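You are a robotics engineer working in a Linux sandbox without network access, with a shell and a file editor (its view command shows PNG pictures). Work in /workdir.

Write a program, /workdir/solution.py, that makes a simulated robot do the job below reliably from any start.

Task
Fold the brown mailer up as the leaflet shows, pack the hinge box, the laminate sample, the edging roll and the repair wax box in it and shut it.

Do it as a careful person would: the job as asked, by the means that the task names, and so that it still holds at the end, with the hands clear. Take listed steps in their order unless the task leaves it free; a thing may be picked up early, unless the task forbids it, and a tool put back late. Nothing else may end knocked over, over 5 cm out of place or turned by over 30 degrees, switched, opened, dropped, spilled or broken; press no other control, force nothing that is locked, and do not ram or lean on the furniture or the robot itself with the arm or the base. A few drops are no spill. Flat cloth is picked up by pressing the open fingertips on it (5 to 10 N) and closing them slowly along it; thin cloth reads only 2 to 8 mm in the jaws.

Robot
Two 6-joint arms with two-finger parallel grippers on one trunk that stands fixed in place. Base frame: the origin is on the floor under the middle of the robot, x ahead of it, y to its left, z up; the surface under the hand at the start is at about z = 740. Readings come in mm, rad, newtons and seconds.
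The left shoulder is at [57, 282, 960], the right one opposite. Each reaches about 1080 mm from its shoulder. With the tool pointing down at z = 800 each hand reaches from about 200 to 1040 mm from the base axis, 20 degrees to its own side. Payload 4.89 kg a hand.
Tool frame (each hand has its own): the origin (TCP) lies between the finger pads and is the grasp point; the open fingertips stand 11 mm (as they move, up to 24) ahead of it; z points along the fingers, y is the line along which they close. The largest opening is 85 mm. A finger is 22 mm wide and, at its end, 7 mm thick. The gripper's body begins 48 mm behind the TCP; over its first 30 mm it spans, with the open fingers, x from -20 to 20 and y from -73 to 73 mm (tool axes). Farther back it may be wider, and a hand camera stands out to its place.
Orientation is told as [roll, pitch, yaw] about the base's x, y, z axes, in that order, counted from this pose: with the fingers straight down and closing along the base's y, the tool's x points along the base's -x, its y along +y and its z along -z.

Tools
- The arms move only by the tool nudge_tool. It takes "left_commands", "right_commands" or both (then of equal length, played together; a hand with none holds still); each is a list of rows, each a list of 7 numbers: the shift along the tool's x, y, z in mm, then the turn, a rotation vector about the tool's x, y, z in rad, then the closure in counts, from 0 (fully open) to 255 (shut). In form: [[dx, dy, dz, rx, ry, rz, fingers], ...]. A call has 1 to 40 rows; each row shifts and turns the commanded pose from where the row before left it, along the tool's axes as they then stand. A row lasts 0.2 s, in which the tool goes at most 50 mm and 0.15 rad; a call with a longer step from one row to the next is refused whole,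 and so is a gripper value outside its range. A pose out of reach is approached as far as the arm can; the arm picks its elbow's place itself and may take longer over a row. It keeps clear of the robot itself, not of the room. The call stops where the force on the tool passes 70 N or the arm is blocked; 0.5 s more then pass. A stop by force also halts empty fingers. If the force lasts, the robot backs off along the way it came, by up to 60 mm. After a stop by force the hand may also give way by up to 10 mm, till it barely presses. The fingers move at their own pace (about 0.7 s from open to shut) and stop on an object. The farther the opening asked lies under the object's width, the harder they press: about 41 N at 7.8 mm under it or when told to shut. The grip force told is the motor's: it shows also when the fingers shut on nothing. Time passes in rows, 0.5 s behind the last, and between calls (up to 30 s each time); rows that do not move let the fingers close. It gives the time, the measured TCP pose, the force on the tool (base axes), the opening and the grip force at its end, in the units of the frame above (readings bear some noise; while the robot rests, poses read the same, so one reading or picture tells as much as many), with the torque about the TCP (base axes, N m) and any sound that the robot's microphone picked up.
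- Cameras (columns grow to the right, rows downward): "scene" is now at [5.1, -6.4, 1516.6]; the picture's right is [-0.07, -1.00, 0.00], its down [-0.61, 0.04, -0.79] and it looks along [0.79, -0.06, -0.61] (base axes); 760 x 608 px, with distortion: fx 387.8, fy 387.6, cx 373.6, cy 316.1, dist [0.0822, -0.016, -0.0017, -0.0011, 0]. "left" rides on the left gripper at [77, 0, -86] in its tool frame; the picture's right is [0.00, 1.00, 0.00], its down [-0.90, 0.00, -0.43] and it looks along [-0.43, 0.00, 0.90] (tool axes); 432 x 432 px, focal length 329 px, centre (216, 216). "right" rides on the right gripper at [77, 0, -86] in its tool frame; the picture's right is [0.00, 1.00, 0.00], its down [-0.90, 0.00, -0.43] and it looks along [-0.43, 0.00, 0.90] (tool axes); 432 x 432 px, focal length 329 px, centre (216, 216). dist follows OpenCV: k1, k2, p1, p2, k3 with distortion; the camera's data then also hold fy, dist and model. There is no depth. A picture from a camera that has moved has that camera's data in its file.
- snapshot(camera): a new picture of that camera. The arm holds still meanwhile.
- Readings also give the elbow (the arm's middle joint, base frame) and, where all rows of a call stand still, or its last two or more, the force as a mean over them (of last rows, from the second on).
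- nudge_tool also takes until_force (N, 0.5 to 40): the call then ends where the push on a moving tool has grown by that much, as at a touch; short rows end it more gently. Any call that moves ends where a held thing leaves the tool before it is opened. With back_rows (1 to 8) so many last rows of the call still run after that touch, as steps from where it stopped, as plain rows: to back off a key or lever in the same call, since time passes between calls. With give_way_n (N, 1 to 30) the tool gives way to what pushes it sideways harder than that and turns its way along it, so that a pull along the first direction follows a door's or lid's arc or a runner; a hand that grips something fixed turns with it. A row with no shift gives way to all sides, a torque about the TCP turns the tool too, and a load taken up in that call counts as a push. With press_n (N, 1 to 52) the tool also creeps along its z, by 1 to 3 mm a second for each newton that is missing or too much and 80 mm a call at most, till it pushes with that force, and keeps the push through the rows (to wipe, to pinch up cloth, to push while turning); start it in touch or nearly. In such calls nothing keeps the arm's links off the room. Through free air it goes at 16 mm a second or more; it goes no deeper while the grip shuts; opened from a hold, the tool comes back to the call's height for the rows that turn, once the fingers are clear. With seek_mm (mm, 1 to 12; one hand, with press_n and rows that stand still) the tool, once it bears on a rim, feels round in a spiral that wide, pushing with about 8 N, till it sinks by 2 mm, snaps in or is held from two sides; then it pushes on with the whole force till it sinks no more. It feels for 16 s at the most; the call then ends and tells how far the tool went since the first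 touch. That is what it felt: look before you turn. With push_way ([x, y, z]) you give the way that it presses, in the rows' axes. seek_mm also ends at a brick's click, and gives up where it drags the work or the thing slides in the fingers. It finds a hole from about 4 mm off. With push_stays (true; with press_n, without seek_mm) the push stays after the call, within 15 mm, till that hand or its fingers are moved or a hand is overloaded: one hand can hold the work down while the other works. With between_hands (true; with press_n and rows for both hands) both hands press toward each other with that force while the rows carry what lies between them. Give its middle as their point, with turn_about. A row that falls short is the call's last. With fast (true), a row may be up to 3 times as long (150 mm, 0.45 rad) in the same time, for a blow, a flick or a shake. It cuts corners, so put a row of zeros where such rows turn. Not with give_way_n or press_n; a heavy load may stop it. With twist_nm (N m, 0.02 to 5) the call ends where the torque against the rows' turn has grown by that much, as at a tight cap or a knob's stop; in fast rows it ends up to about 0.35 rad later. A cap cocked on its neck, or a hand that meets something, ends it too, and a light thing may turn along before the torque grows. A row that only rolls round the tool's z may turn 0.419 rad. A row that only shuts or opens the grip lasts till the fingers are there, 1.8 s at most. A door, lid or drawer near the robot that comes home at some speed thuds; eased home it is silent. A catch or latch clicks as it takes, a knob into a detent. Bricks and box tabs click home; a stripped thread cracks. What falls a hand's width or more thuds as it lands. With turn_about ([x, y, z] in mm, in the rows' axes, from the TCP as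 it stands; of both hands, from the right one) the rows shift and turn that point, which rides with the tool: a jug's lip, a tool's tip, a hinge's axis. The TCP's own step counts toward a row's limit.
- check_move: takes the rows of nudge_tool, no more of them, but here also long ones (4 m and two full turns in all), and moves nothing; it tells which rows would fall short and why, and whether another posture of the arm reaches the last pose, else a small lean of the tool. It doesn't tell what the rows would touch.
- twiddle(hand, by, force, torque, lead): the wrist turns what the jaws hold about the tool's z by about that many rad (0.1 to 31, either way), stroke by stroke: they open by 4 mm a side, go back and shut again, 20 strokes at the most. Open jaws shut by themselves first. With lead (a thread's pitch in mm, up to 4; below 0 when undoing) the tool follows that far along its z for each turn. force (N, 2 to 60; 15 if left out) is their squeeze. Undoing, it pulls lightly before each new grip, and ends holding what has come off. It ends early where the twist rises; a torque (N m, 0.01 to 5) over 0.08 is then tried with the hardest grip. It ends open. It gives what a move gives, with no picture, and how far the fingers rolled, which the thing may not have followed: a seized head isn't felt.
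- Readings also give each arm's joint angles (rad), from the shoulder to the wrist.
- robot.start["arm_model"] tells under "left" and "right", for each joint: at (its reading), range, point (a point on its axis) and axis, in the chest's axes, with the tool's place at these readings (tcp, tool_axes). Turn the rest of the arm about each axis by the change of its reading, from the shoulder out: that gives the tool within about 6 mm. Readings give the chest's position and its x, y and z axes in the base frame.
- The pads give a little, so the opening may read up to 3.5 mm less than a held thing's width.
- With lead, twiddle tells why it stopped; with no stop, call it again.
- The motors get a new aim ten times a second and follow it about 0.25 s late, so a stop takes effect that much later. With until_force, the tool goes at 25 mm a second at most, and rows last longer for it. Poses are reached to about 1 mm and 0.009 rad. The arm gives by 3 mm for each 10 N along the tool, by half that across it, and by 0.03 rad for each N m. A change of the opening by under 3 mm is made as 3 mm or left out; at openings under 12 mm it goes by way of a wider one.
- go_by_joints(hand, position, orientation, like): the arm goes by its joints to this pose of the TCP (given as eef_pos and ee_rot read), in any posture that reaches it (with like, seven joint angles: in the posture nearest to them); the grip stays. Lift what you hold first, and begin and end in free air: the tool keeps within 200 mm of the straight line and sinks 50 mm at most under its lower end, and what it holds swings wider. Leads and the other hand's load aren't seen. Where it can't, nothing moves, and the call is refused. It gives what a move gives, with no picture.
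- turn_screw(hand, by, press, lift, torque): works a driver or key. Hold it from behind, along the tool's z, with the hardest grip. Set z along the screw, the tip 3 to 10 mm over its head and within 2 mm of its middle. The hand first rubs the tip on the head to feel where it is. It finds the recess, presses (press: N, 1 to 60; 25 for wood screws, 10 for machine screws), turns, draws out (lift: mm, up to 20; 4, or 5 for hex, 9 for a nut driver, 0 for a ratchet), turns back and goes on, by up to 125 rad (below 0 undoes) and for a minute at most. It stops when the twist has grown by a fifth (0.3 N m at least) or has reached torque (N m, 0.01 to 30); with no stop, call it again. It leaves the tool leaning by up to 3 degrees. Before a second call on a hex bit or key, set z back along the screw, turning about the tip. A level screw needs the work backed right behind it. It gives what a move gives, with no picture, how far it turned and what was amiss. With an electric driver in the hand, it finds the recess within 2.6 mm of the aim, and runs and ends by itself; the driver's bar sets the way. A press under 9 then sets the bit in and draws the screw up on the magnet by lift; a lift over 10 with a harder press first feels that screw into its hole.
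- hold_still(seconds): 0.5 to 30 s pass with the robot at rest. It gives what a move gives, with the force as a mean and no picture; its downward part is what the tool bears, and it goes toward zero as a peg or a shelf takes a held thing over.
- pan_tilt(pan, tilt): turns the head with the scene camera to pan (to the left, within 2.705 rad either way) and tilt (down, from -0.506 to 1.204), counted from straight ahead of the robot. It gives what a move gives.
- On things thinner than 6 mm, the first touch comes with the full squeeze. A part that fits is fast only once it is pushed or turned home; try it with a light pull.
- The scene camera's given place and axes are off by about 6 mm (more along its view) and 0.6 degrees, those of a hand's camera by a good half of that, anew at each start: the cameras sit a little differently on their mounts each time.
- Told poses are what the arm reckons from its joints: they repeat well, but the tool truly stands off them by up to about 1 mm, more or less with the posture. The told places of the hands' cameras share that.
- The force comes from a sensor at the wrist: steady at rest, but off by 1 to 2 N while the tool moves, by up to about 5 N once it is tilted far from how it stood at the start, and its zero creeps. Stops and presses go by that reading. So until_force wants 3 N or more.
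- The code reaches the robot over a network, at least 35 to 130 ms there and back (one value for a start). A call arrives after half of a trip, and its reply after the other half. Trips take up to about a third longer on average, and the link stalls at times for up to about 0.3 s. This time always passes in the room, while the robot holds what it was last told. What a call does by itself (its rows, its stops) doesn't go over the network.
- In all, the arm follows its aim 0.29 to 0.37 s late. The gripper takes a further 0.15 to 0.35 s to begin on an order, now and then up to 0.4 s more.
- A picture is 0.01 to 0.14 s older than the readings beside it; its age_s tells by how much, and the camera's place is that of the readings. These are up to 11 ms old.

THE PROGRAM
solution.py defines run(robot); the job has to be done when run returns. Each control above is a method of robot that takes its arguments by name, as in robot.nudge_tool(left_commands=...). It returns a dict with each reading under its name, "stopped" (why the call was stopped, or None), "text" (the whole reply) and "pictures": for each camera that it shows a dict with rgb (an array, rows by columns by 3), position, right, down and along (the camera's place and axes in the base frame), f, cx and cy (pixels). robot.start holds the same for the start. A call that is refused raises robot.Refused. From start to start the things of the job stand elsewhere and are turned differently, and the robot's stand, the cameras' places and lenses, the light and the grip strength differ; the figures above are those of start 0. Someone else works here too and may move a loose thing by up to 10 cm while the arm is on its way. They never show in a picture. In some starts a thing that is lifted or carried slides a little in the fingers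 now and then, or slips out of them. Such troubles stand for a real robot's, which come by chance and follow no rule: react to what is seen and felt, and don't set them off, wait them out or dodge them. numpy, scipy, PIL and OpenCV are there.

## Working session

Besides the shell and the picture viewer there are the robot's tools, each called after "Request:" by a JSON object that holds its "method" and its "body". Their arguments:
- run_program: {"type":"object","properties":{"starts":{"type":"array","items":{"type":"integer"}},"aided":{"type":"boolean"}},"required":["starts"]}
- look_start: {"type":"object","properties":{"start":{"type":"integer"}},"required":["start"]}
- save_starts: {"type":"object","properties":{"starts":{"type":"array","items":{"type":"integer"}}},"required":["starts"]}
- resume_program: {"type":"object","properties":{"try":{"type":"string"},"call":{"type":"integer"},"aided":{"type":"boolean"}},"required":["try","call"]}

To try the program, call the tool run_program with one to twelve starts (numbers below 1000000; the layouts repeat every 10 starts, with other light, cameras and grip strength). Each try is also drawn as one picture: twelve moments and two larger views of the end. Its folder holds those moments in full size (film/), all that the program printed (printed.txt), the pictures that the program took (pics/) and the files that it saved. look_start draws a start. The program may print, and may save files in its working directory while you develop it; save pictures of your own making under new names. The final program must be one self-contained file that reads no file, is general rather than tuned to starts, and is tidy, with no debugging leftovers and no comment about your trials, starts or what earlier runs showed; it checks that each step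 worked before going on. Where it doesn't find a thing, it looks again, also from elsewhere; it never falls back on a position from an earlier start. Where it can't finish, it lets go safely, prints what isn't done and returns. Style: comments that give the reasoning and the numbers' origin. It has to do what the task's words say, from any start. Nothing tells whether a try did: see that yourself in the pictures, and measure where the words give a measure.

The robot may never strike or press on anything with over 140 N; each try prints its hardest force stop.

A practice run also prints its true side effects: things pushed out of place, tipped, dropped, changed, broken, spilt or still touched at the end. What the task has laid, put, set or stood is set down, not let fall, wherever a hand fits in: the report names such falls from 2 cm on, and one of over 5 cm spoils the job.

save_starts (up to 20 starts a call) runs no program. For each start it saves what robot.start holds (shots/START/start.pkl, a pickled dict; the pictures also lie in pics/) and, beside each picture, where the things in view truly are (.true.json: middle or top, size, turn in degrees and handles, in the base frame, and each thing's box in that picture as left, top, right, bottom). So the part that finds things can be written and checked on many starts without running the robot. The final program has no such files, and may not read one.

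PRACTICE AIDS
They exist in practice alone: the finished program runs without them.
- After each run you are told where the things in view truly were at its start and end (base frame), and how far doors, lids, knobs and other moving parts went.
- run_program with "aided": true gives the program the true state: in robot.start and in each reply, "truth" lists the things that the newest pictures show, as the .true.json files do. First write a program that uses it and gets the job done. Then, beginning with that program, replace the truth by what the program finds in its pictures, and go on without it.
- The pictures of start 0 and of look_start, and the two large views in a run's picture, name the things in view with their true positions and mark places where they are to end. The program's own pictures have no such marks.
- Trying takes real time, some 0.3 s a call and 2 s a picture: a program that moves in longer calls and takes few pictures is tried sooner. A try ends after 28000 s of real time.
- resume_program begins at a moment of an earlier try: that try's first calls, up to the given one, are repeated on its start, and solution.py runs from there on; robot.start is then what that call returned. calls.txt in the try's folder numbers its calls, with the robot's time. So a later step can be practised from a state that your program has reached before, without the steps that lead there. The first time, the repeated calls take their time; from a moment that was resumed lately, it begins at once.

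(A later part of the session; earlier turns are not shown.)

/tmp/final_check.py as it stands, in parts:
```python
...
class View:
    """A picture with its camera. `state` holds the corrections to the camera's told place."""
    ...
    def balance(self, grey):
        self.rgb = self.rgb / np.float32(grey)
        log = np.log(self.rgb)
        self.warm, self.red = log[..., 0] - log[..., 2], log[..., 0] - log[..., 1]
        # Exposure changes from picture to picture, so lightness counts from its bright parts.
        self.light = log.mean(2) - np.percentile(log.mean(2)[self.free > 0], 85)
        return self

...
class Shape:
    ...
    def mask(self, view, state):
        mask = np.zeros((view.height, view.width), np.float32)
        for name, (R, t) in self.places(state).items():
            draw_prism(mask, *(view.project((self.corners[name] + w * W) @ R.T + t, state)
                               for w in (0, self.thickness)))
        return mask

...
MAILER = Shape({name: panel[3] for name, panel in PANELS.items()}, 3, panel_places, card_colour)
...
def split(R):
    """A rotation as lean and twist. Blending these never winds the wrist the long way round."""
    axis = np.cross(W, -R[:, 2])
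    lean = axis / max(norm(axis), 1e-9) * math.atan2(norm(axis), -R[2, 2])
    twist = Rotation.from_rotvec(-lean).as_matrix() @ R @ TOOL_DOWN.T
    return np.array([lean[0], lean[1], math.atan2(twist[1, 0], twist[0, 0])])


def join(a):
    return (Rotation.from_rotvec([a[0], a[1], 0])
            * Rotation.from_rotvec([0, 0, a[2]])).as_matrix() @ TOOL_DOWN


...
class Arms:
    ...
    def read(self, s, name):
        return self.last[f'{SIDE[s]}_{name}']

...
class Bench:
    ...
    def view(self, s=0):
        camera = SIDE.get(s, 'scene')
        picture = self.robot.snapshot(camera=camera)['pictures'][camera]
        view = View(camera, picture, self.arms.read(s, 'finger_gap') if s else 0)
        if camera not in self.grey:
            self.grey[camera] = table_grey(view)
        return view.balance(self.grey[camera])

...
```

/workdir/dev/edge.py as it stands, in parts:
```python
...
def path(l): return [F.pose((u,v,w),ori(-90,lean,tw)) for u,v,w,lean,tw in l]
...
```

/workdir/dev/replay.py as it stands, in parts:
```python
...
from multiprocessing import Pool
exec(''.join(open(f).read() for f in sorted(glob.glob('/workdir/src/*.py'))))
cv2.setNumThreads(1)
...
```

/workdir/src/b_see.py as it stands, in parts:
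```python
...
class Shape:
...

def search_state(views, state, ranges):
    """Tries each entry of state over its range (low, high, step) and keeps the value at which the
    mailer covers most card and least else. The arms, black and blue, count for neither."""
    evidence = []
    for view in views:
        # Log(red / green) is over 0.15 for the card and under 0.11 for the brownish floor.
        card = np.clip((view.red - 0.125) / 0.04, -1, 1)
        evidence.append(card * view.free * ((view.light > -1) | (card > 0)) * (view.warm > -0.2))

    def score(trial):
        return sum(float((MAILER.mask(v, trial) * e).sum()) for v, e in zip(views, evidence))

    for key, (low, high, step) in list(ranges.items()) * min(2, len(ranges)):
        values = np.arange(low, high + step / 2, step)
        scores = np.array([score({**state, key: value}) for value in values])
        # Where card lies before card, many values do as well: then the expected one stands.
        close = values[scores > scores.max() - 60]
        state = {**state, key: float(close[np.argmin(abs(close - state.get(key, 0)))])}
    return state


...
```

```bash
cd /workdir && cat > dev/lk.py <<'E'
import glob,sys,json,os,pickle
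exec(''.join(open(f).read() for f in sorted(glob.glob('/workdir/src/*.py'))))
cv2.setNumThreads(1)
def load(f):
    d=json.load(open(f[:-4]+'.json')); d={k:np.array(v) if isinstance(v,list) else v for k,v in d.items()}; d['rgb']=cv2.imread(f)[...,::-1].copy(); return d
def views(l):
    o=[]
    for f,g in zip(l['files'],l['gaps']):
        c=f.split('_')[-1][:-4]; o.append(View(c,load(f),g).balance(l['grey'][c]))
    return o
RUNS={os.path.basename(f)[:-4].replace('_start','_'):pickle.load(open(f,'rb')) for f in sorted(glob.glob('/tmp/looks/*.pkl'))}
E
cat > /tmp/a.py <<'E'
exec(open('/workdir/dev/lk.py').read())
for r,L in RUNS.items():
    o=r
    for l in L:
        if l['angles'] and 'left front ear' in l['angles']:
            st={**l['after'],'left front ear':90}
            for v in views(l):
                m=cv2.erode(MAILER.mask(v,st),np.ones((5,5)))*v.free>0
                e=(MAILER.mask(v,{**st,'left front ear':-45})>0)&~(cv2.dilate(MAILER.mask(v,st),np.ones((5,5)))>0)&(v.free>0)
                f=lambda a,k:'%.2f'%np.median(a[k]) if k.any() else '-'
                o+=f" | {v.camera[0]} card r{f(v.red,m)} p10 {np.percentile(v.red[m],10):.2f} w{f(v.warm,m)} bg({e.sum()}) r{f(v.red,e)} w{f(v.warm,e)} l{f(v.light,e)}"
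            print(o); break
E
python3 /tmp/a.py
```

```text
062_40 | l card r0.19 p10 0.17 w0.46 bg(2155) r0.07 w0.25 l-0.39 | s card r0.18 p10 0.02 w0.44 bg(59) r0.08 w0.23 l-0.94
062_41 | l card r0.19 p10 0.17 w0.45 bg(2714) r0.08 w0.25 l-0.38 | s card r0.18 p10 0.03 w0.45 bg(58) r0.07 w0.22 l-0.90
062_42 | l card r0.18 p10 0.17 w0.42 bg(2234) r0.05 w0.20 l-0.25 | s card r0.17 p10 0.01 w0.41 bg(51) r0.06 w0.21 l-0.89
062_43 | l card r0.18 p10 0.17 w0.45 bg(2167) r0.05 w0.21 l-0.20 | s card r0.17 p10 0.02 w0.42 bg(56) r0.06 w0.19 l-0.93
062_44 | l card r0.19 p10 0.18 w0.44 bg(2124) r0.06 w0.21 l-0.18 | s card r0.18 p10 0.02 w0.43 bg(87) r0.09 w0.30 l-1.14
062_45 | l card r0.20 p10 0.18 w0.48 bg(2184) r0.08 w0.27 l-0.33 | s card r0.18 p10 0.01 w0.45 bg(57) r0.08 w0.23 l-0.94
062_46 | l card r0.18 p10 0.17 w0.42 bg(2110) r0.05 w0.17 l-0.32 | s card r0.17 p10 0.01 w0.40 bg(61) r0.06 w0.20 l-0.87
062_47 | l card r0.18 p10 0.16 w0.42 bg(2022) r0.06 w0.20 l-0.16 | s card r0.16 p10 0.02 w0.40 bg(80) r0.07 w0.20 l-0.92
062_48 | l card r0.19 p10 0.17 w0.44 bg(2164) r0.06 w0.24 l-0.41 | s card r0.19 p10 0.03 w0.47 bg(55) r0.09 w0.27 l-0.69
062_49 | l card r0.18 p10 0.17 w0.44 bg(2036) r0.06 w0.23 l-0.34 | s card r0.18 p10 0.02 w0.44 bg(105) r0.03 w0.15 l-0.91
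064_41 | l card r0.19 p10 0.17 w0.45 bg(2800) r0.08 w0.25 l-0.39 | s card r0.18 p10 0.03 w0.45 bg(63) r0.07 w0.23 l-0.91
064_50 | l card r0.17 p10 0.15 w0.40 bg(2413) r0.05 w0.18 l-0.20 | s card r0.16 p10 0.02 w0.39 bg(48) r0.06 w0.19 l-0.87
064_51 | l card r0.18 p10 0.16 w0.43 bg(2121) r0.05 w0.20 l-0.20 | s card r0.17 p10 0.03 w0.42 bg(43) r0.06 w0.20 l-0.92
064_52 | l card r0.19 p10 0.18 w0.44 bg(2184) r0.06 w0.20 l-0.40 | s card r0.18 p10 0.02 w0.42 bg(63) r0.07 w0.21 l-0.85
064_53 | l card r0.18 p10 0.17 w0.42 bg(2221) r0.05 w0.18 l-0.17 | s card r0.17 p10 0.03 w0.41 bg(77) r0.06 w0.20 l-0.82
064_54 | l card r0.19 p10 0.17 w0.45 bg(2376) r0.07 w0.23 l-0.54 | s card r0.18 p10 0.02 w0.43 bg(75) r0.07 w0.27 l-0.98
064_55 | l card r0.20 p10 0.15 w0.44 bg(2261) r0.11 w0.31 l-0.59 | s card r0.20 p10 0.01 w0.50 bg(88) r0.07 w0.25 l-0.94
064_56 | l card r0.19 p10 0.17 w0.47 bg(2036) r0.08 w0.27 l-0.33 | s card r0.18 p10 0.02 w0.45 bg(142) r0.08 w0.23 l-1.00
064_57 | l card r0.20 p10 0.15 w0.47 bg(2040) r0.09 w0.33 l-0.53 | s card r0.20 p10 0.02 w0.53 bg(73) r0.08 w0.29 l-0.94
064_58 | l card r0.18 p10 0.16 w0.43 bg(2389) r0.06 w0.22 l-0.40 | s card r0.18 p10 0.03 w0.42 bg(76) r0.07 w0.22 l-0.88
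064_59 | l card r0.18 p10 0.16 w0.44 bg(2042) r0.07 w0.24 l-0.30 | s card r0.17 p10 0.03 w0.44 bg(110) r0.04 w0.17 l-0.90
064_63 | l card r0.18 p10 0.16 w0.42 bg(2374) r0.06 w0.19 l-0.15 | s card r0.17 p10 0.03 w0.42 bg(76) r0.06 w0.20 l-0.92
067_57 | l card r0.20 p10 0.15 w0.46 bg(2086) r0.09 w0.33 l-0.53 | s card r0.20 p10 0.02 w0.53 bg(71) r0.09 w0.29 l-0.95
067_60 | l card r0.20 p10 0.17 w0.47 bg(2399) r0.14 w0.40 l-0.67 | s card r0.23 p10 0.03 w0.58 bg(58) r0.09 w0.28 l-0.96
067_61 | l card r0.19 p10 0.17 w0.46 bg(2266) r0.05 w0.22 l-0.22 | s card r0.18 p10 0.01 w0.43 bg(108) r0.06 w0.20 l-0.86
067_62 | l card r0.19 p10 0.18 w0.46 bg(2076) r0.07 w0.24 l-0.29 | s card r0.19 p10 0.03 w0.45 bg(105) r0.08 w0.24 l-0.87
067_64 | l card r0.18 p10 0.16 w0.44 bg(2267) r0.06 w0.21 l-0.14 | s card r0.17 p10 0.03 w0.42 bg(42) r0.08 w0.27 l-0.98
067_65 | l card r0.18 p10 0.16 w0.43 bg(2096) r0.06 w0.20 l-0.15 | s card r0.16 p10 0.01 w0.40 bg(74) r0.07 w0.22 l-0.95
067_66 | l card r0.18 p10 0.17 w0.42 bg(2268) r0.06 w0.19 l-0.23 | s card r0.17 p10 0.01 w0.41 bg(45) r0.07 w0.23 l-0.98
067_67 | l card r0.18 p10 0.16 w0.44 bg(2289) r0.07 w0.23 l-0.46 | s card r0.18 p10 0.02 w0.44 bg(66) r0.08 w0.25 l-1.00
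067_68 | l card r0.19 p10 0.17 w0.44 bg(2123) r0.05 w0.20 l-0.33 | s card r0.17 p10 0.02 w0.42 bg(61) r0.07 w0.23 l-0.70
067_69 | l card r0.19 p10 0.17 w0.46 bg(2087) r0.08 w0.26 l-0.45 | s card r0.18 p10 0.02 w0.46 bg(66) r0.04 w0.18 l-0.92
067_73 | l card r0.18 p10 0.17 w0.42 bg(2104) r0.06 w0.19 l-0.30 | s card r0.18 p10 0.03 w0.41 bg(95) r0.07 w0.22 l-0.96
```

```bash
cd /workdir && cp src/b_see.py /tmp/b_see_old.py && python3 - <<'E'
p='src/b_see.py'; s=open(p).read()
old=s[s.index('def search_state(views'):s.index('    def score(trial):')]
new='''def card_evidence(view, state):
    """1 where the view shows card and -1 where it shows table or floor; the arms, black and blue,
    count for neither. Log(red / green) is about 0.19 for card and 0.05 to 0.14 for the brownish
    floor, by the light. So the two are parted halfway between what they show in this view."""
    inside = MAILER.mask(view, state) > 0
    brown = (view.free > 0) & (view.warm > 0.1) & (view.light > -1.3)
    card, floor = (np.median(np.append(view.red[brown & part], usual))
                   for part, usual in ((inside, 0.19), (~inside, 0.06)))
    half = np.clip((card - floor) / 2, 0.025, 0.06)
    level = np.clip((view.red - card + half) / (0.7 * half), -1, 1)
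    return level * view.free * ((view.light > -1) | (level > 0)) * (view.warm > -0.2)


def search_state(views, state, ranges):
    """Tries each entry of state over its range (low, high, step) and keeps the value at which the
    mailer covers most card and least else."""
    evidence = [card_evidence(view, state) for view in views]

'''
open(p,'w').write(s.replace(old,new))
E
cat > /tmp/b.py <<'E'
exec(open('/workdir/dev/lk.py').read())
from multiprocessing import Pool
def old_ev(view,state):
    card=np.clip((view.red-0.125)/0.04,-1,1); return card*view.free*((view.light>-1)|(card>0))*(view.warm>-0.2)
def margin(vs,st,key,span,least,ev):
    st={**st,key:90}; E=[ev(v,st) for v in vs]; vals=np.arange(span[0],span[1]+2,5)
    sc=np.array([sum(float((MAILER.mask(v,{**st,key:a})*e).sum()) for v,e in zip(vs,E)) for a in vals])
    return sc[abs(vals-90)<=10].max()-sc[vals<least-15].max()
def one(r):
    L=RUNS[r]; o={}
    for i,l in enumerate(L):
        k=list(l['angles'] or {})
        if len(k)==1 and l['state'][k[0]]==90 and not any(x[0]==k[0] for x in o):
            k=k[0]; least={'front':60,'back':85,'lid':86}.get(k,80 if 'wing' in k else 70); vs=views(l)
            o[k,'pos']=[margin(vs,l['state'],k,l['angles'][k],least,e) for e in(old_ev,card_evidence)]
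            if 'ear' in k or 'wing' in k:
                p=L[i-1]; vs=views(p)
                o[k,'neg']=[-margin(vs,p['after'],k,l['angles'][k],least,e) for e in(old_ev,card_evidence)]
    return r,o
R=dict(Pool().map(one,RUNS))
for k in R['067_73']:
    print(k,end=': ')
    for e in(0,1):
        x=sorted((round(o[k][e]),r) for r,o in R.items() if k in o); print(['old','| new'][e],*[f'{a}({b})' for a,b in x[:2]],'med',x[len(x)//2][0],end=' ')
    print()
E
time OMP_NUM_THREADS=1 python3 /tmp/b.py
```

```text
('front', 'pos'): old 7403(064_57) 7513(067_57) med 11700 | new 7423(064_57) 7523(067_57) med 11711 
('right back ear', 'pos'): old 30(064_50) 38(067_66) med 78 | new 29(064_50) 38(067_66) med 78 
('right back ear', 'neg'): old 1167(067_67) 1344(062_42) med 1629 | new 1157(067_67) 1368(062_42) med 1613 
('right front ear', 'pos'): old 0(062_40) 0(062_41) med 0 | new 0(062_40) 0(062_41) med 0 
('right front ear', 'neg'): old 1320(067_68) 1346(062_42) med 1629 | new 1320(067_68) 1374(062_42) med 1663 
('left back ear', 'pos'): old 62(064_50) 82(062_48) med 130 | new 63(064_50) 81(067_64) med 132 
('left back ear', 'neg'): old 1317(062_46) 1381(064_57) med 1584 | new 1300(064_57) 1332(067_57) med 1585 
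('left front ear', 'pos'): old -1090(067_60) -2(062_45) med 0 | new -1(062_45) -1(064_54) med 0 
('left front ear', 'neg'): old 2013(064_55) 2078(067_57) med 2282 | new 0(067_60) 1235(064_55) med 2265 
('back', 'pos'): old 916(064_51) 1008(064_50) med 1222 | new 915(064_51) 1010(064_50) med 1212 
('right wing', 'pos'): old 186(067_64) 213(067_66) med 328 | new 195(067_64) 216(067_66) med 332 
('right wing', 'neg'): old 66(064_50) 113(064_51) med 177 | new 111(064_50) 120(062_48) med 167 
('left wing', 'pos'): old 175(067_64) 193(064_51) med 288 | new 182(067_64) 193(064_51) med 291 
('left wing', 'neg'): old 1802(062_47) 1956(064_50) med 2573 | new 1091(062_47) 1706(064_50) med 2412 
('lid', 'pos'): old 2271(064_53) 2273(064_52) med 2751 | new 2278(064_52) 2378(064_53) med 2884 
real	1m14.468s
user	2m15.945s
sys	0m0.831s
```

```bash
cd /workdir && cat > /tmp/c.py <<'E'
exec(open('/workdir/dev/lk.py').read())
ims=[]
for r in ('067_60','064_55'):
    L=RUNS[r]; i=[k for k,l in enumerate(L) if l['angles'] and 'left front ear' in l['angles']][0]
    for l in (L[i-1],L[i]):
        v=views(l)[0]; st={**l['after'],'left front ear':90}
        e=cv2.erode(MAILER.mask(v,{**st,'left front ear':-44}),np.ones((3,3)))>0; e&=~(cv2.dilate(MAILER.mask(v,st),np.ones((5,5)))>0)
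        print(r,[round(float(np.median(a[e])),2) for a in(v.red,v.warm,v.light)])
        ims.append(np.vstack([v.picture['rgb'][:200,:260,::-1],cv2.cvtColor(np.uint8(127+127*card_evidence(v,st))[:200,:260],cv2.COLOR_GRAY2BGR)]))
cv2.imwrite('/tmp/s.png',np.hstack(ims))
E
python3 /tmp/c.py
```

```text
067_60 [0.16, 0.38, -0.72]
067_60 [0.14, 0.4, -0.67]
064_55 [0.17, 0.39, -0.81]
064_55 [0.11, 0.31, -0.59]
```

View /tmp/s.png

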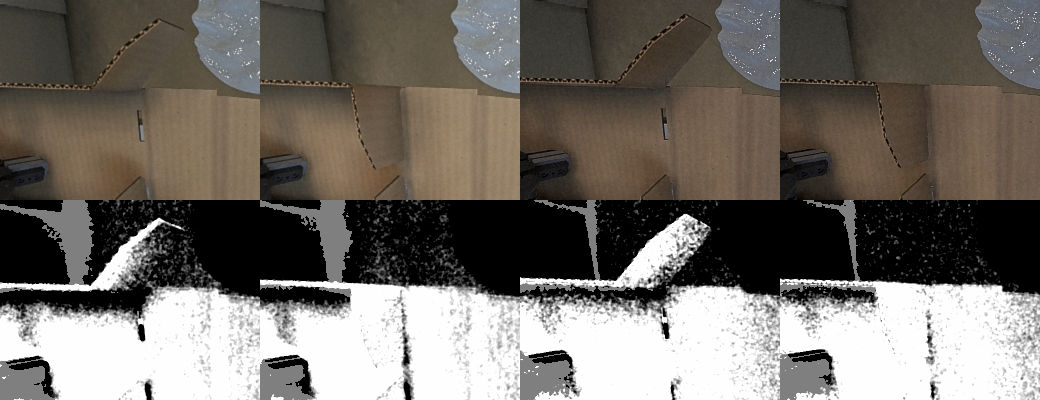

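```bash
cd /workdir && ls && wc -l src/*.py solution.py && diff /tmp/b_see_old.py src/b_see.py; cat mk; cat /tmp/b.py; cat dev/lk.py
```

```text
__pycache__
dev
final_run.py
keep
mk
pics
runs
shots
solution.py
src
start0
   112 src/a_geo.py
   252 src/b_see.py
   152 src/c_find.py
   175 src/d_arms.py
   355 src/e_lay.py
   316 src/f_fold.py
   183 src/g_pack.py
   235 src/h_shut.py
  1784 solution.py
  3564 total
211a212,224
> def card_evidence(view, state):
>     """1 where the view shows card and -1 where it shows table or floor; the arms, black and blue,
>     count for neither. Log(red / green) is about 0.19 for card and 0.05 to 0.14 for the brownish
>     floor, by the light. So the two are parted halfway between what they show in this view."""
>     inside = MAILER.mask(view, state) > 0
>     brown = (view.free > 0) & (view.warm > 0.1) & (view.light > -1.3)
>     card, floor = (np.median(np.append(view.red[brown & part], usual))
>                    for part, usual in ((inside, 0.19), (~inside, 0.06)))
>     half = np.clip((card - floor) / 2, 0.025, 0.06)
>     level = np.clip((view.red - card + half) / (0.7 * half), -1, 1)
>     return level * view.free * ((view.light > -1) | (level > 0)) * (view.warm > -0.2)
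> 
> 
214,219c227,228
<     mailer covers most card and least else. The arms, black and blue, count for neither."""
<     evidence = []
<     for view in views:
<         # Log(red / green) is over 0.15 for the card and under 0.11 for the brownish floor.
<         card = np.clip((view.red - 0.125) / 0.04, -1, 1)
<         evidence.append(card * view.free * ((view.light > -1) | (card > 0)) * (view.warm > -0.2))
---
>     mailer covers most card and least else."""
>     evidence = [card_evidence(view, state) for view in views]
#!/bin/sh
cd /workdir
if [ "$1" = final ]; then cat src/*.py final_run.py > solution.py; else cat src/*.py dev/hooks.py dev/run.py | sed "s#^exec(open('/workdir/dev/resume.py').read())#@@#" | sed -e '/^@@/{r dev/resume.py' -e 'd}' > solution.py; fi
python3 -m py_compile solution.py
cat src/*.py final_run.py > /tmp/final_check.py; python3 dev/lint.py /tmp/final_check.py
exec(open('/workdir/dev/lk.py').read())
from multiprocessing import Pool
def old_ev(view,state):
    card=np.clip((view.red-0.125)/0.04,-1,1); return card*view.free*((view.light>-1)|(card>0))*(view.warm>-0.2)
def margin(vs,st,key,span,least,ev):
    st={**st,key:90}; E=[ev(v,st) for v in vs]; vals=np.arange(span[0],span[1]+2,5)
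    sc=np.array([sum(float((MAILER.mask(v,{**st,key:a})*e).sum()) for v,e in zip(vs,E)) for a in vals])
    return sc[abs(vals-90)<=10].max()-sc[vals<least-15].max()
def one(r):
    L=RUNS[r]; o={}
    for i,l in enumerate(L):
        k=list(l['angles'] or {})
        if len(k)==1 and l['state'][k[0]]==90 and not any(x[0]==k[0] for x in o):
            k=k[0]; least={'front':60,'back':85,'lid':86}.get(k,80 if 'wing' in k else 70); vs=views(l)
            o[k,'pos']=[margin(vs,l['state'],k,l['angles'][k],least,e) for e in(old_ev,card_evidence)]
            if 'ear' in k or 'wing' in k:
                p=L[i-1]; vs=views(p)
                o[k,'neg']=[-margin(vs,p['after'],k,l['angles'][k],least,e) for e in(old_ev,card_evidence)]
    return r,o
R=dict(Pool().map(one,RUNS))
for k in R['067_73']:
    print(k,end=': ')
    for e in(0,1):
        x=sorted((round(o[k][e]),r) for r,o in R.items() if k in o); print(['old','| new'][e],*[f'{a}({b})' for a,b in x[:2]],'med',x[len(x)//2][0],end=' ')
    print()
import glob,sys,json,os,pickle
exec(''.join(open(f).read() for f in sorted(glob.glob('/workdir/src/*.py'))))
cv2.setNumThreads(1)
def load(f):
    d=json.load(open(f[:-4]+'.json')); d={k:np.array(v) if isinstance(v,list) else v for k,v in d.items()}; d['rgb']=cv2.imread(f)[...,::-1].copy(); return d
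def views(l):
    o=[]
    for f,g in zip(l['files'],l['gaps']):
        c=f.split('_')[-1][:-4]; o.append(View(c,load(f),g).balance(l['grey'][c]))
    return o
RUNS={os.path.basename(f)[:-4].replace('_start','_'):pickle.load(open(f,'rb')) for f in sorted(glob.glob('/tmp/looks/*.pkl'))}
```

```bash
cd /workdir && cat src/b_see.py
```

```text
# ---------------------------------------------------------------- seeing
# Each camera has its own colour cast, so colours are taken relative to the grey table top.
# "Warmth" is log(red / blue): 0 for the table, 0.42 for the card, 0.2 for the floor.

CARD_WARMTH = 0.42
TABLE_SIZE = (600, 1200)


class View:
    """A picture with its camera. `state` holds the corrections to the camera's told place."""

    def __init__(self, camera, picture, gap=85):
        self.camera, self.picture = camera, picture
        self.rgb = cv2.GaussianBlur(picture['rgb'].astype(np.float32), (0, 0), 0.7) + 4
        self.height, self.width = self.rgb.shape[:2]
        self.free = np.ones((self.height, self.width), np.float32)
        if camera != 'scene':
            # The hand's own fingers fill the foot of its picture: the sides when they are open,
            # the middle when they are shut.
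            self.free[254:] = 0
            if gap > 80:
                self.free[:400, 116:316] = 1
            elif gap < 3:
                self.free[:320, :166] = self.free[:320, 266:] = 1

    def balance(self, grey):
        self.rgb = self.rgb / np.float32(grey)
        log = np.log(self.rgb)
        self.warm, self.red = log[..., 0] - log[..., 2], log[..., 0] - log[..., 1]
        # Exposure changes from picture to picture, so lightness counts from its bright parts.
        self.light = log.mean(2) - np.percentile(log.mean(2)[self.free > 0], 85)
        return self

    def place(self, state):
        told = np.stack([self.picture[k] for k in ('right', 'down', 'along')], 1)
        c = np.array([state.get((self.camera, i), 0.0) for i in range(6)])
        return self.picture['position'] + told @ c[:3], told @ rot(c[3:], 1)

    def project(self, points, state):
        eye, axes = self.place(state)
        d, c = (np.asarray(points, float) - eye) @ axes, self.picture
        x, y = (np.clip(d[..., i] / np.maximum(d[..., 2], 10), -3, 3) for i in (0, 1))
        if 'dist' in c:
            k1, k2, p1, p2 = c['dist'][:4]
            r = np.minimum(x * x + y * y, 3)
            k = 1 + k1 * r + k2 * r * r
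            x, y = (x * k + 2 * p1 * x * y + p2 * (r + 2 * x * x),
                    y * k + 2 * p2 * x * y + p1 * (r + 2 * y * y))
        return np.stack([c['f'] * x + c['cx'], c.get('fy', c['f']) * y + c['cy']], -1) - 0.5


def sample(image, pixels):
    pixels = np.float32(pixels)
    flat = pixels.ndim == 2
    pixels = pixels[None] if flat else pixels
    out = cv2.remap(image, pixels[..., 0], pixels[..., 1], cv2.INTER_LINEAR)
    return out[0] if flat else out


def grid(xs, ys, z=TABLE_Z):
    x, y = np.meshgrid(xs, ys, indexing='ij')
    return np.stack([x, y, np.full(x.shape, z)], -1)


def table_grey(view):
    """Colour of the table: the middle of the less warm part of what lies before the robot."""
    pixels = view.project(grid(np.arange(680, 950, 6), np.arange(-480, 480, 6)), {})
    rgb = sample(view.rgb, pixels)[sample(view.free, pixels) > 0.99]
    rgb = rgb[rgb.sum(1) > 0.6 * np.median(rgb.sum(1))]
    warm = np.log(rgb[:, 0] / rgb[:, 2])
    return np.median(rgb[warm < np.percentile(warm, 15) + 0.15], 0)


def box_frame(state):
    return Frame(state['x'], state['y'], state['yaw'])


def panel_places(state):
    """Rotation and shift that take each panel from the flat blank to the room."""
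    frame = box_frame(state)
    places = {'base': (frame.R, frame.o)}
    for name, (parent, crease, axis, _) in PANELS.items():
        if parent:
            Q, c = rot(axis, state.get(name, 0.0)), np.array([*crease, 1.5])
            R, t = places[parent]
            places[name] = R @ Q, R @ (c - Q @ c) + t
    return places


def draw_prism(mask, low, high):
    low, high = (np.round(p * 16).astype(np.int32) for p in (low, high))
    for face in (low, high):
        cv2.fillPoly(mask, [face], 1, shift=4)
    for side in np.stack([low, np.roll(low, 1, 0), np.roll(high, 1, 0), high], 1):
        cv2.fillConvexPoly(mask, side, 1, shift=4)


class Shape:
    """Flat outlines with a thickness, each placed by places(state); `colour` maps a view to
    1 where it shows the shape's colour and 0 where it shows the table."""

    def __init__(self, outlines, thickness, places, colour):
        self.thickness, self.places, self.colour = thickness, places, colour
        self.corners, self.rims = {}, {}
        for name, outline in outlines.items():
            corners = np.array([(u, v, 0.0) for u, v in outline])
            rim = []
            for a, b in zip(corners, np.roll(corners, -1, 0)):
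                n = max(1, round(norm(b - a) / 5))
                rim += [(a + (b - a) * (i + 0.5) / n, (b - a) / norm(b - a)) for i in range(n)]
            self.corners[name], self.rims[name] = corners, np.array(rim)

    def mask(self, view, state):
        mask = np.zeros((view.height, view.width), np.float32)
        for name, (R, t) in self.places(state).items():
            draw_prism(mask, *(view.project((self.corners[name] + w * W) @ R.T + t, state)
                               for w in (0, self.thickness)))
        return mask

    def silhouette(self, view, state):
        """Points of the shape on its outline in the picture, with the outward direction there."""
        mask = self.mask(view, state)
        names, points, outward = [], [], []
        for name, (R, t) in self.places(state).items():
            rim, along = self.rims[name][:, 0], self.rims[name][:, 1]
            low, high, ahead = (view.project((rim + d) @ R.T + t, state)
                                for d in (0, self.thickness * W, along))
            across = (ahead - low)[:, ::-1] * (1, -1)
            across /= np.linalg.norm(across, axis=1, keepdims=True) + 1e-9
            for n in (across, -across):
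                upper = (((high - low) * n).sum(1) > 0)[:, None]
                pixel = np.where(upper, high, low)
                keep = sample(view.free, pixel) > 0.99
                for step in (2, 5):
                    keep &= sample(mask, pixel + step * n) < 0.3
                names += [name] * int(keep.sum())
                points.append((rim + upper * self.thickness * W)[keep])
                outward.append(n[keep])
        return np.array(names), np.vstack(points), np.vstack(outward)

    def pixels(self, view, state, names, points, outward):
        world = np.zeros_like(points)
        for name, (R, t) in self.places(state).items():
            own = names == name
            world[own] = points[own] @ R.T + t
        return view.project(world, state) + state.get((view.camera, 'blur'), 0.0) * outward


def card_colour(view):
    return np.clip(view.warm / CARD_WARMTH, 0, 1)


MAILER = Shape({name: panel[3] for name, panel in PANELS.items()}, 3, panel_places, card_colour)


def find_edges(view, colour, pixels, outward, reach):
    """Offset along each outward direction at which the colour gives way to bare table."""
    steps = np.arange(-reach - 4, reach + 4.1, 0.5)
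    line = pixels[:, None] + outward[:, None] * steps[:, None]
    profile, light, free = (sample(image, line) for image in (colour, view.light, view.free))
    inner, outer = (cv2.filter2D(profile, -1, np.float32([k]) / 5)
                    for k in ([1] * 5 + [0] * 6, [0] * 6 + [1] * 5))
    drop = inner - outer
    rows = np.arange(len(pixels))
    best = 8 + np.argmax((drop - 0.25 * np.abs(steps) / reach)[:, 8:-8], 1)
    near = best[:, None] + np.arange(-5, 6)
    slope = np.maximum(profile[rows[:, None], near - 1] - profile[rows[:, None], near + 1], 0) ** 2
    offset = (slope * steps[near]).sum(1) / (slope.sum(1) + 1e-9)
    # The black grippers are colourless too, but far darker than the table in any shadow.
    good = ((drop[rows, best] > 0.45) & (profile[rows, best + 7] < 0.35)
            & (light[rows, best + 7] > -1.3)
            & (np.minimum(free[rows, best - 8], free[rows, best + 8]) > 0.99))
    return offset, good


def fit(shape, views, state, spread, reaches=(12, 6, 3, 3)):
    """Moves the entries of state named in spread (their uncertainties) until the shape's outline
    lies on the edges in the views. Returns the new state and the number of points that agree."""
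    keys, sigma = list(spread), np.array(list(spread.values()), float)
    state = {**{k: 0.0 for k in keys}, **state}
    start = np.array([state[k] for k in keys], float)
    colours, agree = [shape.colour(view) for view in views], 0
    for reach in reaches:
        rows, misses = [], []
        for view, colour in zip(views, colours):
            names, points, outward = shape.silhouette(view, state)
            if not len(names):
                continue
            pixels = shape.pixels(view, state, names, points, outward)
            offset, good = find_edges(view, colour, pixels, outward, reach)
            names, points, outward, pixels = names[good], points[good], outward[good], pixels[good]
            moved = [shape.pixels(view, {**state, k: state[k] + 0.05}, names, points, outward)
                     for k in keys]
            rows.append(np.stack([((m - pixels) * outward).sum(1) / 0.05 for m in moved], 1))
            misses.append(offset[good])
        if not rows:
            return state, 0
        J, miss = np.vstack(rows), np.concatenate(misses)
        now, step = np.array([state[k] for k in keys]), np.zeros(len(keys))
        # Neighbouring points share their errors, so a point counts as good to 2 pixels only.
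        for scale in np.geomspace(reach, max(0.7, reach / 6), 6):
            weight = 0.25 / (1 + ((miss - J @ step) / scale) ** 2) ** 2
            step = np.linalg.solve(J.T @ (J * weight[:, None]) + np.diag(sigma ** -2),
                                   J.T @ (weight * miss) + (start - now) / sigma ** 2)
        state = {**state, **dict(zip(keys, now + step))}
        agree = int((np.abs(miss - J @ step) < 1.5).sum())
    return state, agree


def card_evidence(view, state):
    """1 where the view shows card and -1 where it shows table or floor; the arms, black and blue,
    count for neither. Log(red / green) is about 0.19 for card and 0.05 to 0.14 for the brownish
    floor, by the light. So the two are parted halfway between what they show in this view."""
    inside = MAILER.mask(view, state) > 0
    brown = (view.free > 0) & (view.warm > 0.1) & (view.light > -1.3)
    card, floor = (np.median(np.append(view.red[brown & part], usual))
                   for part, usual in ((inside, 0.19), (~inside, 0.06)))
    half = np.clip((card - floor) / 2, 0.025, 0.06)
    level = np.clip((view.red - card + half) / (0.7 * half), -1, 1)
    return level * view.free * ((view.light > -1) | (level > 0)) * (view.warm > -0.2)


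def search_state(views, state, ranges):
    """Tries each entry of state over its range (low, high, step) and keeps the value at which the
    mailer covers most card and least else."""
    evidence = [card_evidence(view, state) for view in views]

    def score(trial):
        return sum(float((MAILER.mask(v, trial) * e).sum()) for v, e in zip(views, evidence))

    for key, (low, high, step) in list(ranges.items()) * min(2, len(ranges)):
        values = np.arange(low, high + step / 2, step)
        scores = np.array([score({**state, key: value}) for value in values])
        # Where card lies before card, many values do as well: then the expected one stands.
        close = values[scores > scores.max() - 60]
        state = {**state, key: float(close[np.argmin(abs(close - state.get(key, 0)))])}
    return state


def track(views, state, angles, slack):
    """The mailer in these views, starting from its expected state. Its place may be off by about
    `slack`; each panel named in `angles` may stand anywhere in the range given."""
    if slack > 10:
        state = search_state(views, state, {key: (state[key] - d, state[key] + d, d / 12) for key, d
                                            in (('x', 100), ('y', 100), ('yaw', 30))})
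    state = search_state(views, state, {key: (*span, 5) for key, span in angles.items()})
    spread = {key: 6 if key in angles else 3 if abs(state.get(key, 0)) > 5 else 1
              for key in PANELS if key != 'base'}
    return fit(MAILER, views, state, {**spread, 'x': slack, 'y': slack, 'yaw': slack / 3},
               (12, 8, 4, 3, 3))
```

```bash
cd /workdir && cat src/f_fold.py
```

```text
# ---------------------------------------------------------------- folding the tray
# A crease springs back to about 0.57 of the angle it was held at for a few seconds, and it can
# go no further than 162 degrees. So whatever is to stand at 90 is folded right over first.
# One hand always presses the base onto the table while the other folds.

# From 135 degrees on, a long wall's ears wedge on the flat side walls and are bent backward.
# Taken fast, that jolts the holding hand; so these angles follow each other closely.
FOLD_OVER = (130, *range(134, 160, 2), 164, 172, 180)


def behind_panel(F, crease, out, angle, radius, R, along, clear=0.0):
    """Shut fingertips on the outer face of a panel that lay along `out` and is raised by angle."""
    direction, normal = out * cosd(angle) + W * sind(angle), out * sind(angle) - W * cosd(angle)
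    return F.pose(np.add(crease, along) + direction * radius
                  + normal * (standoff(normal, R) + clear), R)


def back_wall_way(F, angle):
    """The finger lifts wall and lid together, then moves down onto the wall to fold it over."""
    R = ori(180, lin(angle, (95, 135), (50, 42)), lin(angle, (90, 115), (0, 55)))
    return behind_panel(F, (0, 64, 1.5), V, angle, lin(angle, (105, 122), (135, 50)), R,
                        U * lin(angle, (95, 130), (72, 40)),
                        lin(angle, (0, 60, 90, 100, 120), (0, 0, 5, 5, 0)))


def front_wall_way(F, s, angle):
    R = ori(-90, lin(angle, (20, 90), (45, 25)), az(s, lin(angle, (20, 90), (-90, -40))))
    return behind_panel(F, (0, -64, 1.5), -V, angle, 47, R, s * 32 * U)


def ear_way(F, s, end, angle):
    """An ear of the back (end = 1) or front (-1) wall, which stands, swung about its upright crease.
    The hand twists and leans as it goes, to keep its body off the lid and the other hand."""
    if end > 0:
        R = ori(az(s, lin(angle, (30, 100), (0, -70))), lin(angle, (60, 130), (35, 25)),
                az(s, lin(angle, (-50, 0, 90, 130), (20, 0, -50, -80))))
    else:
        R = ori(az(s, lin(angle, (0, 120), (-90, -20))), 15, az(s, lin(angle, (60, 140), (-20, 50))))
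    direction = np.array([s * cosd(angle), -end * sind(angle), 0])
    normal = np.array([s * sind(angle), end * cosd(angle), 0])
    return F.pose((100 * s, 64 * end, 26) + lin(angle, (-55, -20), (66, 44)) * direction
                  + normal * standoff(normal, R), R)


def side_wall_way(F, s, angle):
    """The side of the fingers, slanting up from the table's edge, under the outer wall's front."""
    k = 1.5 + 15.5 * cosd(angle) + 9 * sind(angle)
    p = (s * (103.4 + 52 * cosd(angle) + k * sind(angle)), -65.5,
         1.5 + 52 * sind(angle) - k * cosd(angle))
    return F.pose(p, ori(-90, 45, az(s, lin(angle, (30, 90), (-90, -55)))), (0, 0, 16.1))


def inner_wall_way(F, s, angle, gap):
    """The back of the inner finger on the inner wall, which turns about the 6.8 mm wide top."""
    radius = lin(angle, (0, 90), (46, 44)) + 6.8
    p = (s * (103.4 - radius * sind(angle) + 1.5 * cosd(angle)), -22,
         64.4 + radius * cosd(angle) + 1.5 * sind(angle))
    return F.pose(p, ori(), tips(gap, s * (gap / 2 + 7)))


def astride(F, s, gap, w, outer, v, lean=0):
    """Fingers astride the double wall, the outer pad at u = outer."""
    return (*F.pose((s * (outer - max(gap, 10) / 2), v, w), ori(-90, lean, -90), tips(gap)), gap)


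class Tray(Bench):
    def look(self, eyes, angles=None):
        """Finds the mailer again in new pictures from these hands and the head (0)."""
        views = [self.view(s) for s in eyes]
        for slack in (4, 15):
            state, agree = track(views, self.state, angles or {}, slack)
            # Over 100 points of the outline agree in each view when the fit is right.
            if agree > 60 * len(views):
                self.state = state
                return views
        raise Trouble('the mailer does not look as it should')

    def insist(self, s, step, *args):
        """Up to three goes at a step of hand s, which raises Trouble unless it worked."""
        for goes_left in (2, 1, 0):
            try:
                return step(s, *args)
            except Trouble as trouble:
                if not goes_left:
                    raise
                print(f'Trying again: {trouble}.')
                self.arms.lift(s, 100)
                self.stand_by(s)
                self.look([s, 0])

    def check_fold(self, s, name, span, least):
        """Panel `name` should now stand square; `span` is where else it might be."""
        self.state[name] = 90
        self.look([s, 0], {name: span})
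        if self.state[name] < least:
            raise Trouble(f'the panel "{name}" stands at only {self.state[name]:.0f} degrees')

    def press_base(self, s, u, v, R, depth=20, gap=0):
        """Aims `depth` under the base; the arm gives about 1.8 N a mm, so that is 30 to 35 N."""
        F, low = self.frame, 3 + 11 * abs(R[2, 0]) + (7 + gap / 2) * abs(R[2, 1])
        self.arms.move(s, F.pose((u, v, low + 8), R, tips(gap)), step=30)
        self.arms.move(s, F.pose((u, v, low), R, tips(gap)),
                       F.pose((u, v - 0.2 * depth, low - depth), R, tips(gap)), step=5)
        if self.arms.force(s)[2] < 6:
            raise Trouble('the hand does not bear on the base')

    def hold_flat(self, s):
        """Leaning to its own side, clear of both long walls as they fold over."""
        R = ori(az(s, -95), 28, az(s, -14))
        self.arms.move(s, self.frame.pose((s * 70, 0, 110), R), gap=0)
        self.press_base(s, s * 32, 26, R)
        self.look([-s, 0])

    def hold_inside(self, s):
        """Nearly upright, between the ears that are already in."""
        R = ori(az(-s, -60), 15, az(-s, 185))
        self.arms.move(s, self.frame.pose((s * 45, 12, 120), R), gap=0)
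        self.press_base(s, s * 20, 12, R, 18)

    def stand_by(self, s):
        self.arms.move(s, self.frame.pose((s * 220, -10, 160), ori(-90, 20, az(s, 0))), rest=1)

    def change_hands(self, s):
        """Hand s takes over the holding."""
        self.arms.lift(-s, 110)
        self.stand_by(-s)
        self.realign(s)
        self.hold_inside(s)
        self.look([-s, 0])

    def realign(self, s):
        """Folding makes the mailer creep, but each side wall has to overhang the table by 15 mm or
        more. Two open fingertips on the base slide it back."""
        arms, F, home, R = self.arms, self.frame, self.workplace, ori()
        if -12 < F.x - home.x < 4 and abs(wrap(F.yaw - home.yaw)) < 2.5:
            return
        arms.move(s, (*F.pose((0, 0, 110), R, tips(FULL_GAP)), FULL_GAP))
        self.press_base(s, 0, 0, R, 9, FULL_GAP)
        self.state.update(x=home.x - 2, yaw=home.yaw)
        arms.move(s, self.frame.pose((0, -2, -6), R, tips(FULL_GAP)), step=4, rest=2)
        arms.lift(s, 110)
        self.look([-s, 0])

    def crease(self, s):
        """Presses a wall that is folded over down to its stop, and gives the crease time to set."""
        for _ in range(5):
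            if self.arms.height(s) < 24 or self.arms.force(s)[2] > 50:
                break
            self.arms.move(s, self.arms.shifted(s, -5 * W), step=5)
        self.arms.wait(4)

    def fold_back_wall(self):
        """Pressing on the overhanging front wall tips the blank over the table's edge like a
        seesaw. That lifts the lid, and the right hand slips under its wing."""
        arms, F, wide = self.arms, self.frame, tips(FULL_GAP)
        scoop, steep, flat = ori(180, 50, 0), ori(-90, 25, -90), ori(-90, 40, -90)
        arms.both({-1: [(*F.pose((0, -112, w), steep, wide), FULL_GAP) for w in (80, 14)],
                   1: [(*F.pose((175, 199, 130), scoop), 0)]})
        arms.move(-1, *[F.pose((0, v, w), steep, wide)
                        for v, w in ((-112, 7), (-111, -6), (-107, -20))], step=5)
        arms.move(1, *[F.pose((u, 199, w), scoop) for u, w in ((175, 55), (130, 13), (105, 13))],
                  step=15)
        arms.move(-1, F.pose((0, -111, -6), steep, wide), F.pose((0, -112, 15), steep, wide), step=5)
        arms.move(-1, F.pose((0, -100, 50), steep, wide), F.pose((0, -10, 45), flat, wide))
        arms.move(-1, F.pose((0, -10, 22), flat, wide), step=6)
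        self.press_base(-1, 0, -10, flat, gap=FULL_GAP)
        arms.move(1, F.pose((72, 199, 13), scoop), step=10)
        self.state.update({'back': 12, 'lid': 5, 'right wing': 55})
        self.look([0], {'back': (0, 15), 'right wing': (0, 60)})
        F = self.frame
        arms.move(1, *[back_wall_way(F, a)
                       for a in (*range(10, 100, 10), *range(100, 130, 5), *FOLD_OVER)], step=12)
        self.crease(1)
        arms.move(1, *[back_wall_way(F, a) for a in (170, 155, *range(140, 70, -10))], step=14)
        arms.move(1, arms.shifted(1, F.R @ (110, 10, 20)), step=25)
        arms.lift(-1, 90)
        arms.move(1, F.pose((220, 20, 200), scoop))
        self.stand_by(1)
        # Folding the wall right over has bent its ears, and the lid, backward.
        self.state.update({'back': 90, 'lid': -23, 'right wing': 33,
                           'left back ear': -44, 'right back ear': -44})
        self.look([1, 0], {'back': (0, 130), 'lid': (-40, 40), 'right wing': (0, 60)})

    def raise_back_wall(self):
        for _ in range(3):
            self.fold_back_wall()
            if self.state['back'] > 60:
                return
            self.state.update(dict.fromkeys(PANELS, 0))
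            self.lay_out()
        raise Trouble('the back wall did not come up')

    def fold_front_wall(self, s):
        """The finger comes up from under the table's edge. It goes down steeply, which keeps the
        wrist off the robot's trunk."""
        arms, F, R = self.arms, self.frame, ori(-90, 33, -90)
        arms.move(s, F.pose((s * 32, -146, 100), R), F.pose((s * 32, -143, -22), R),
                  F.pose((s * 32, -122, -25), ori(-90, 45, -90)), gap=0, step=30)
        arms.move(s, *[front_wall_way(F, s, a) for a in (-22, -10, *range(0, 121, 15), *FOLD_OVER)],
                  step=10)
        self.crease(s)
        arms.move(s, *[front_wall_way(F, s, a) for a in (170, 155, 140, 120, 100, 80)], step=10)
        arms.move(s, arms.shifted(s, F.R @ (0, -10, 70)), step=25)
        self.stand_by(s)
        self.state.update({'left front ear': -44, 'right front ear': -44})
        self.check_fold(s, 'front', (0, 130), 60)

    def fold_ear(self, s, end):
        """The finger comes in from the side, well behind the ear."""
        arms, F = self.arms, self.frame
        p, R = ear_way(F, s, end, -55)
        arms.move(s, (F.pose((s * 220, 0, 130), F.R.T @ R)[0], R), (p + F.R @ (s * 75, 0, 70), R), gap=0)
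        arms.move(s, *[(p + F.R @ (s * u, end * v, 0), R) for u, v in ((50, 8), (0, 8), (0, 0))], step=25)
        arms.move(s, *[ear_way(F, s, end, a) for a in (-40, -20, *range(0, 151, 15), 162)],
                  step=15, rest=10)
        arms.move(s, *[ear_way(F, s, end, a) for a in (140, 120, 100, 80)], step=25)
        arms.move(s, arms.shifted(s, F.R @ (s * 40, -15 * (end > 0), 80)))
        self.stand_by(s)
        self.check_fold(s, f"{SIDE[s]} {'back' if end > 0 else 'front'} ear", (-45, 100), 70)

    def square_walls(self, s):
        """Folding the ears leaves the long walls leaning out by 10 degrees, and the ears too high
        for the side walls to roll over. The back wall is pushed upright by the lid's wing."""
        arms, F, R, Q = self.arms, self.frame, ori(-90, 25, az(s, -60)), ori(-90, 40, az(s, 0))
        arms.move(s, F.pose((s * 70, -100, 100), R), F.pose((s * 60, -95, 48), R))
        arms.move(s, F.pose((s * 60, -73, 48), R), step=6, rest=2)
        lid, shift = panel_places(self.state)['lid']
        behind = F.local(lid @ (0, 245, 0) + shift)[1] + 22
        arms.move(s, F.pose((s * 60, -95, 48), R), F.pose((s * 100, -95, 110), R),
                  *[F.pose((s * u, v, w), Q) for u, v, w in ((215, 20, 150), (200, behind, 145),
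                                                             (118, behind, 140))])
        arms.move(s, F.pose((s * 118, 80, 148), Q), step=10)
        arms.move(s, F.pose((s * 118, 140, 140), Q), F.pose((s * 200, 140, 145), Q), step=15)
        arms.move(s, F.pose((s * 200, -40, 140), Q))
        self.stand_by(s)
        self.state.update(front=92, lid=-20)
        self.check_fold(s, 'back', (65, 95), 85)

    def bend_wing_back(self, s):
        """Folding the back wall by the lid leaves the wing bent into the inner wall's way."""
        arms, F, R = self.arms, self.frame, ori(-90, 15, az(s, -60))
        arms.move(s, F.pose((s * 135, 0, 150), R), F.pose((s * 128, 25, 112), R), gap=0)
        arms.move(s, F.pose((s * 128, 100, 104), R), step=12, rest=5)
        arms.move(s, F.pose((s * 128, 25, 112), R), step=20)
        self.state[SIDE[s] + ' wing'] = 0

    def roll_side(self, s):
        """Raises the outer wall, tips the inner wall over the ears with one finger, and closes the
        fingers astride both to bring it down."""
        arms, F = self.arms, self.frame
        p, R = side_wall_way(F, s, -8)
        arms.move(s, (p + F.R @ (0, -50, 110), R), (p + F.R @ (0, -40, 0), R), gap=0)
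        arms.move(s, (p, R), step=12)
        arms.move(s, *[side_wall_way(F, s, a) for a in (*np.linspace(-8, 50, 6), 60, 70, 80)], step=8)
        # The hand swings out to the side before it climbs, or its links would catch the wall's edge.
        arms.move(s, *[F.pose((s * u, v, w), ori(-90, lean, az(s, toward))) for u, v, w, lean, toward in (
            (122, -60, 46, 56, -45), (122, -57, 48, 56, -5), (122, -25, 52, 52, 0),
            (130, -22, 105, 28, 0), (142, -22, 112, 0, 0))], step=15)
        arms.move(s, gap=55, rest=1)
        self.state.update({f'{SIDE[s]} outer': 87, f'{SIDE[s]} top': 5, f'{SIDE[s]} inner': 5})
        # Both arms hide much of the outline here; if too little of it shows, the last look stands.
        with contextlib.suppress(Trouble):
            self.look([s, 0])
        F = self.frame
        arms.move(s, *[inner_wall_way(F, s, a, 55) for a in (0, 10, 20, 30, 45, 60, 75, 90)], step=8)
        arms.clicks = 0
        arms.move(s, *[astride(F, s, *a) for a in (
            (55, 56, 111, -22), (55, 42, 108, -22), (45, 32, 106, -18), (36, 22, 106, -12),
            (28, 17, 106, -8), (20, 17, 105.5, -8), (14, 17, 105.5, -8))], step=5, rest=1)

    def press_tabs(self, s):
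        """Leant by 35 degrees, the gripper's palm meets the top of the wall when the fingertips are
        16 mm up. A pinch of the 9.8 mm thick wall brings the two tabs over their slots, and the
        palm presses with 35 N. The pads' friction takes up to 25 N of that, so further goes press
        harder, at 2.3 N a mm; tabs that are still jammed then drop as the fingers open."""
        arms, F = self.arms, self.frame

        def lower(gap, w, **options):
            arms.move(s, astride(F, s, gap, w, 105.5, 8, 35), step=4, **options)

        for pinch, force in ((8.5, 35), (6.5, 56), (5, 63), (8.5, 66), (5, 66)):
            lower(15, 22)
            lower(pinch, 22, rest=2)
            lower(pinch, -2, rest=1)
            depth = -2 - np.clip((force - arms.force(s)[2]) / 2.3, 0, 15)
            # The jolt as the tabs drop can pass the 70 N at which the arm stops; that is no fault.
            with contextlib.suppress(Trouble):
                if arms.clicks < 2:
                    lower(pinch, depth, rest=1)
                lower(15, depth, rest=2)
            if arms.clicks >= 2:
                lower(15, -6, rest=3)
                self.state.update({f'{SIDE[s]} {name}': 90 for name in ('outer', 'top', 'inner')})
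                return lower(pinch, 15)
        raise Trouble(f'the tabs of the {SIDE[s]} wall did not click home')

    def slide_in(self, s):
        """With the wall still pinched, draws the tray wholly onto the table."""
        arms, F = self.arms, self.frame
        arms.lift(-s, 110)
        self.stand_by(-s)
        shift = self.table[0] + 75 - F.x
        arms.move(s, arms.shifted(s, shift * U), step=8)
        self.state['x'] += shift

    def lock_side(self, s, last):
        self.roll_side(s)
        self.press_tabs(s)
        if last:
            self.slide_in(s)
        self.arms.move(s, gap=24)
        self.arms.lift(s, 100)
        self.stand_by(s)
        self.look([s, 0])
```

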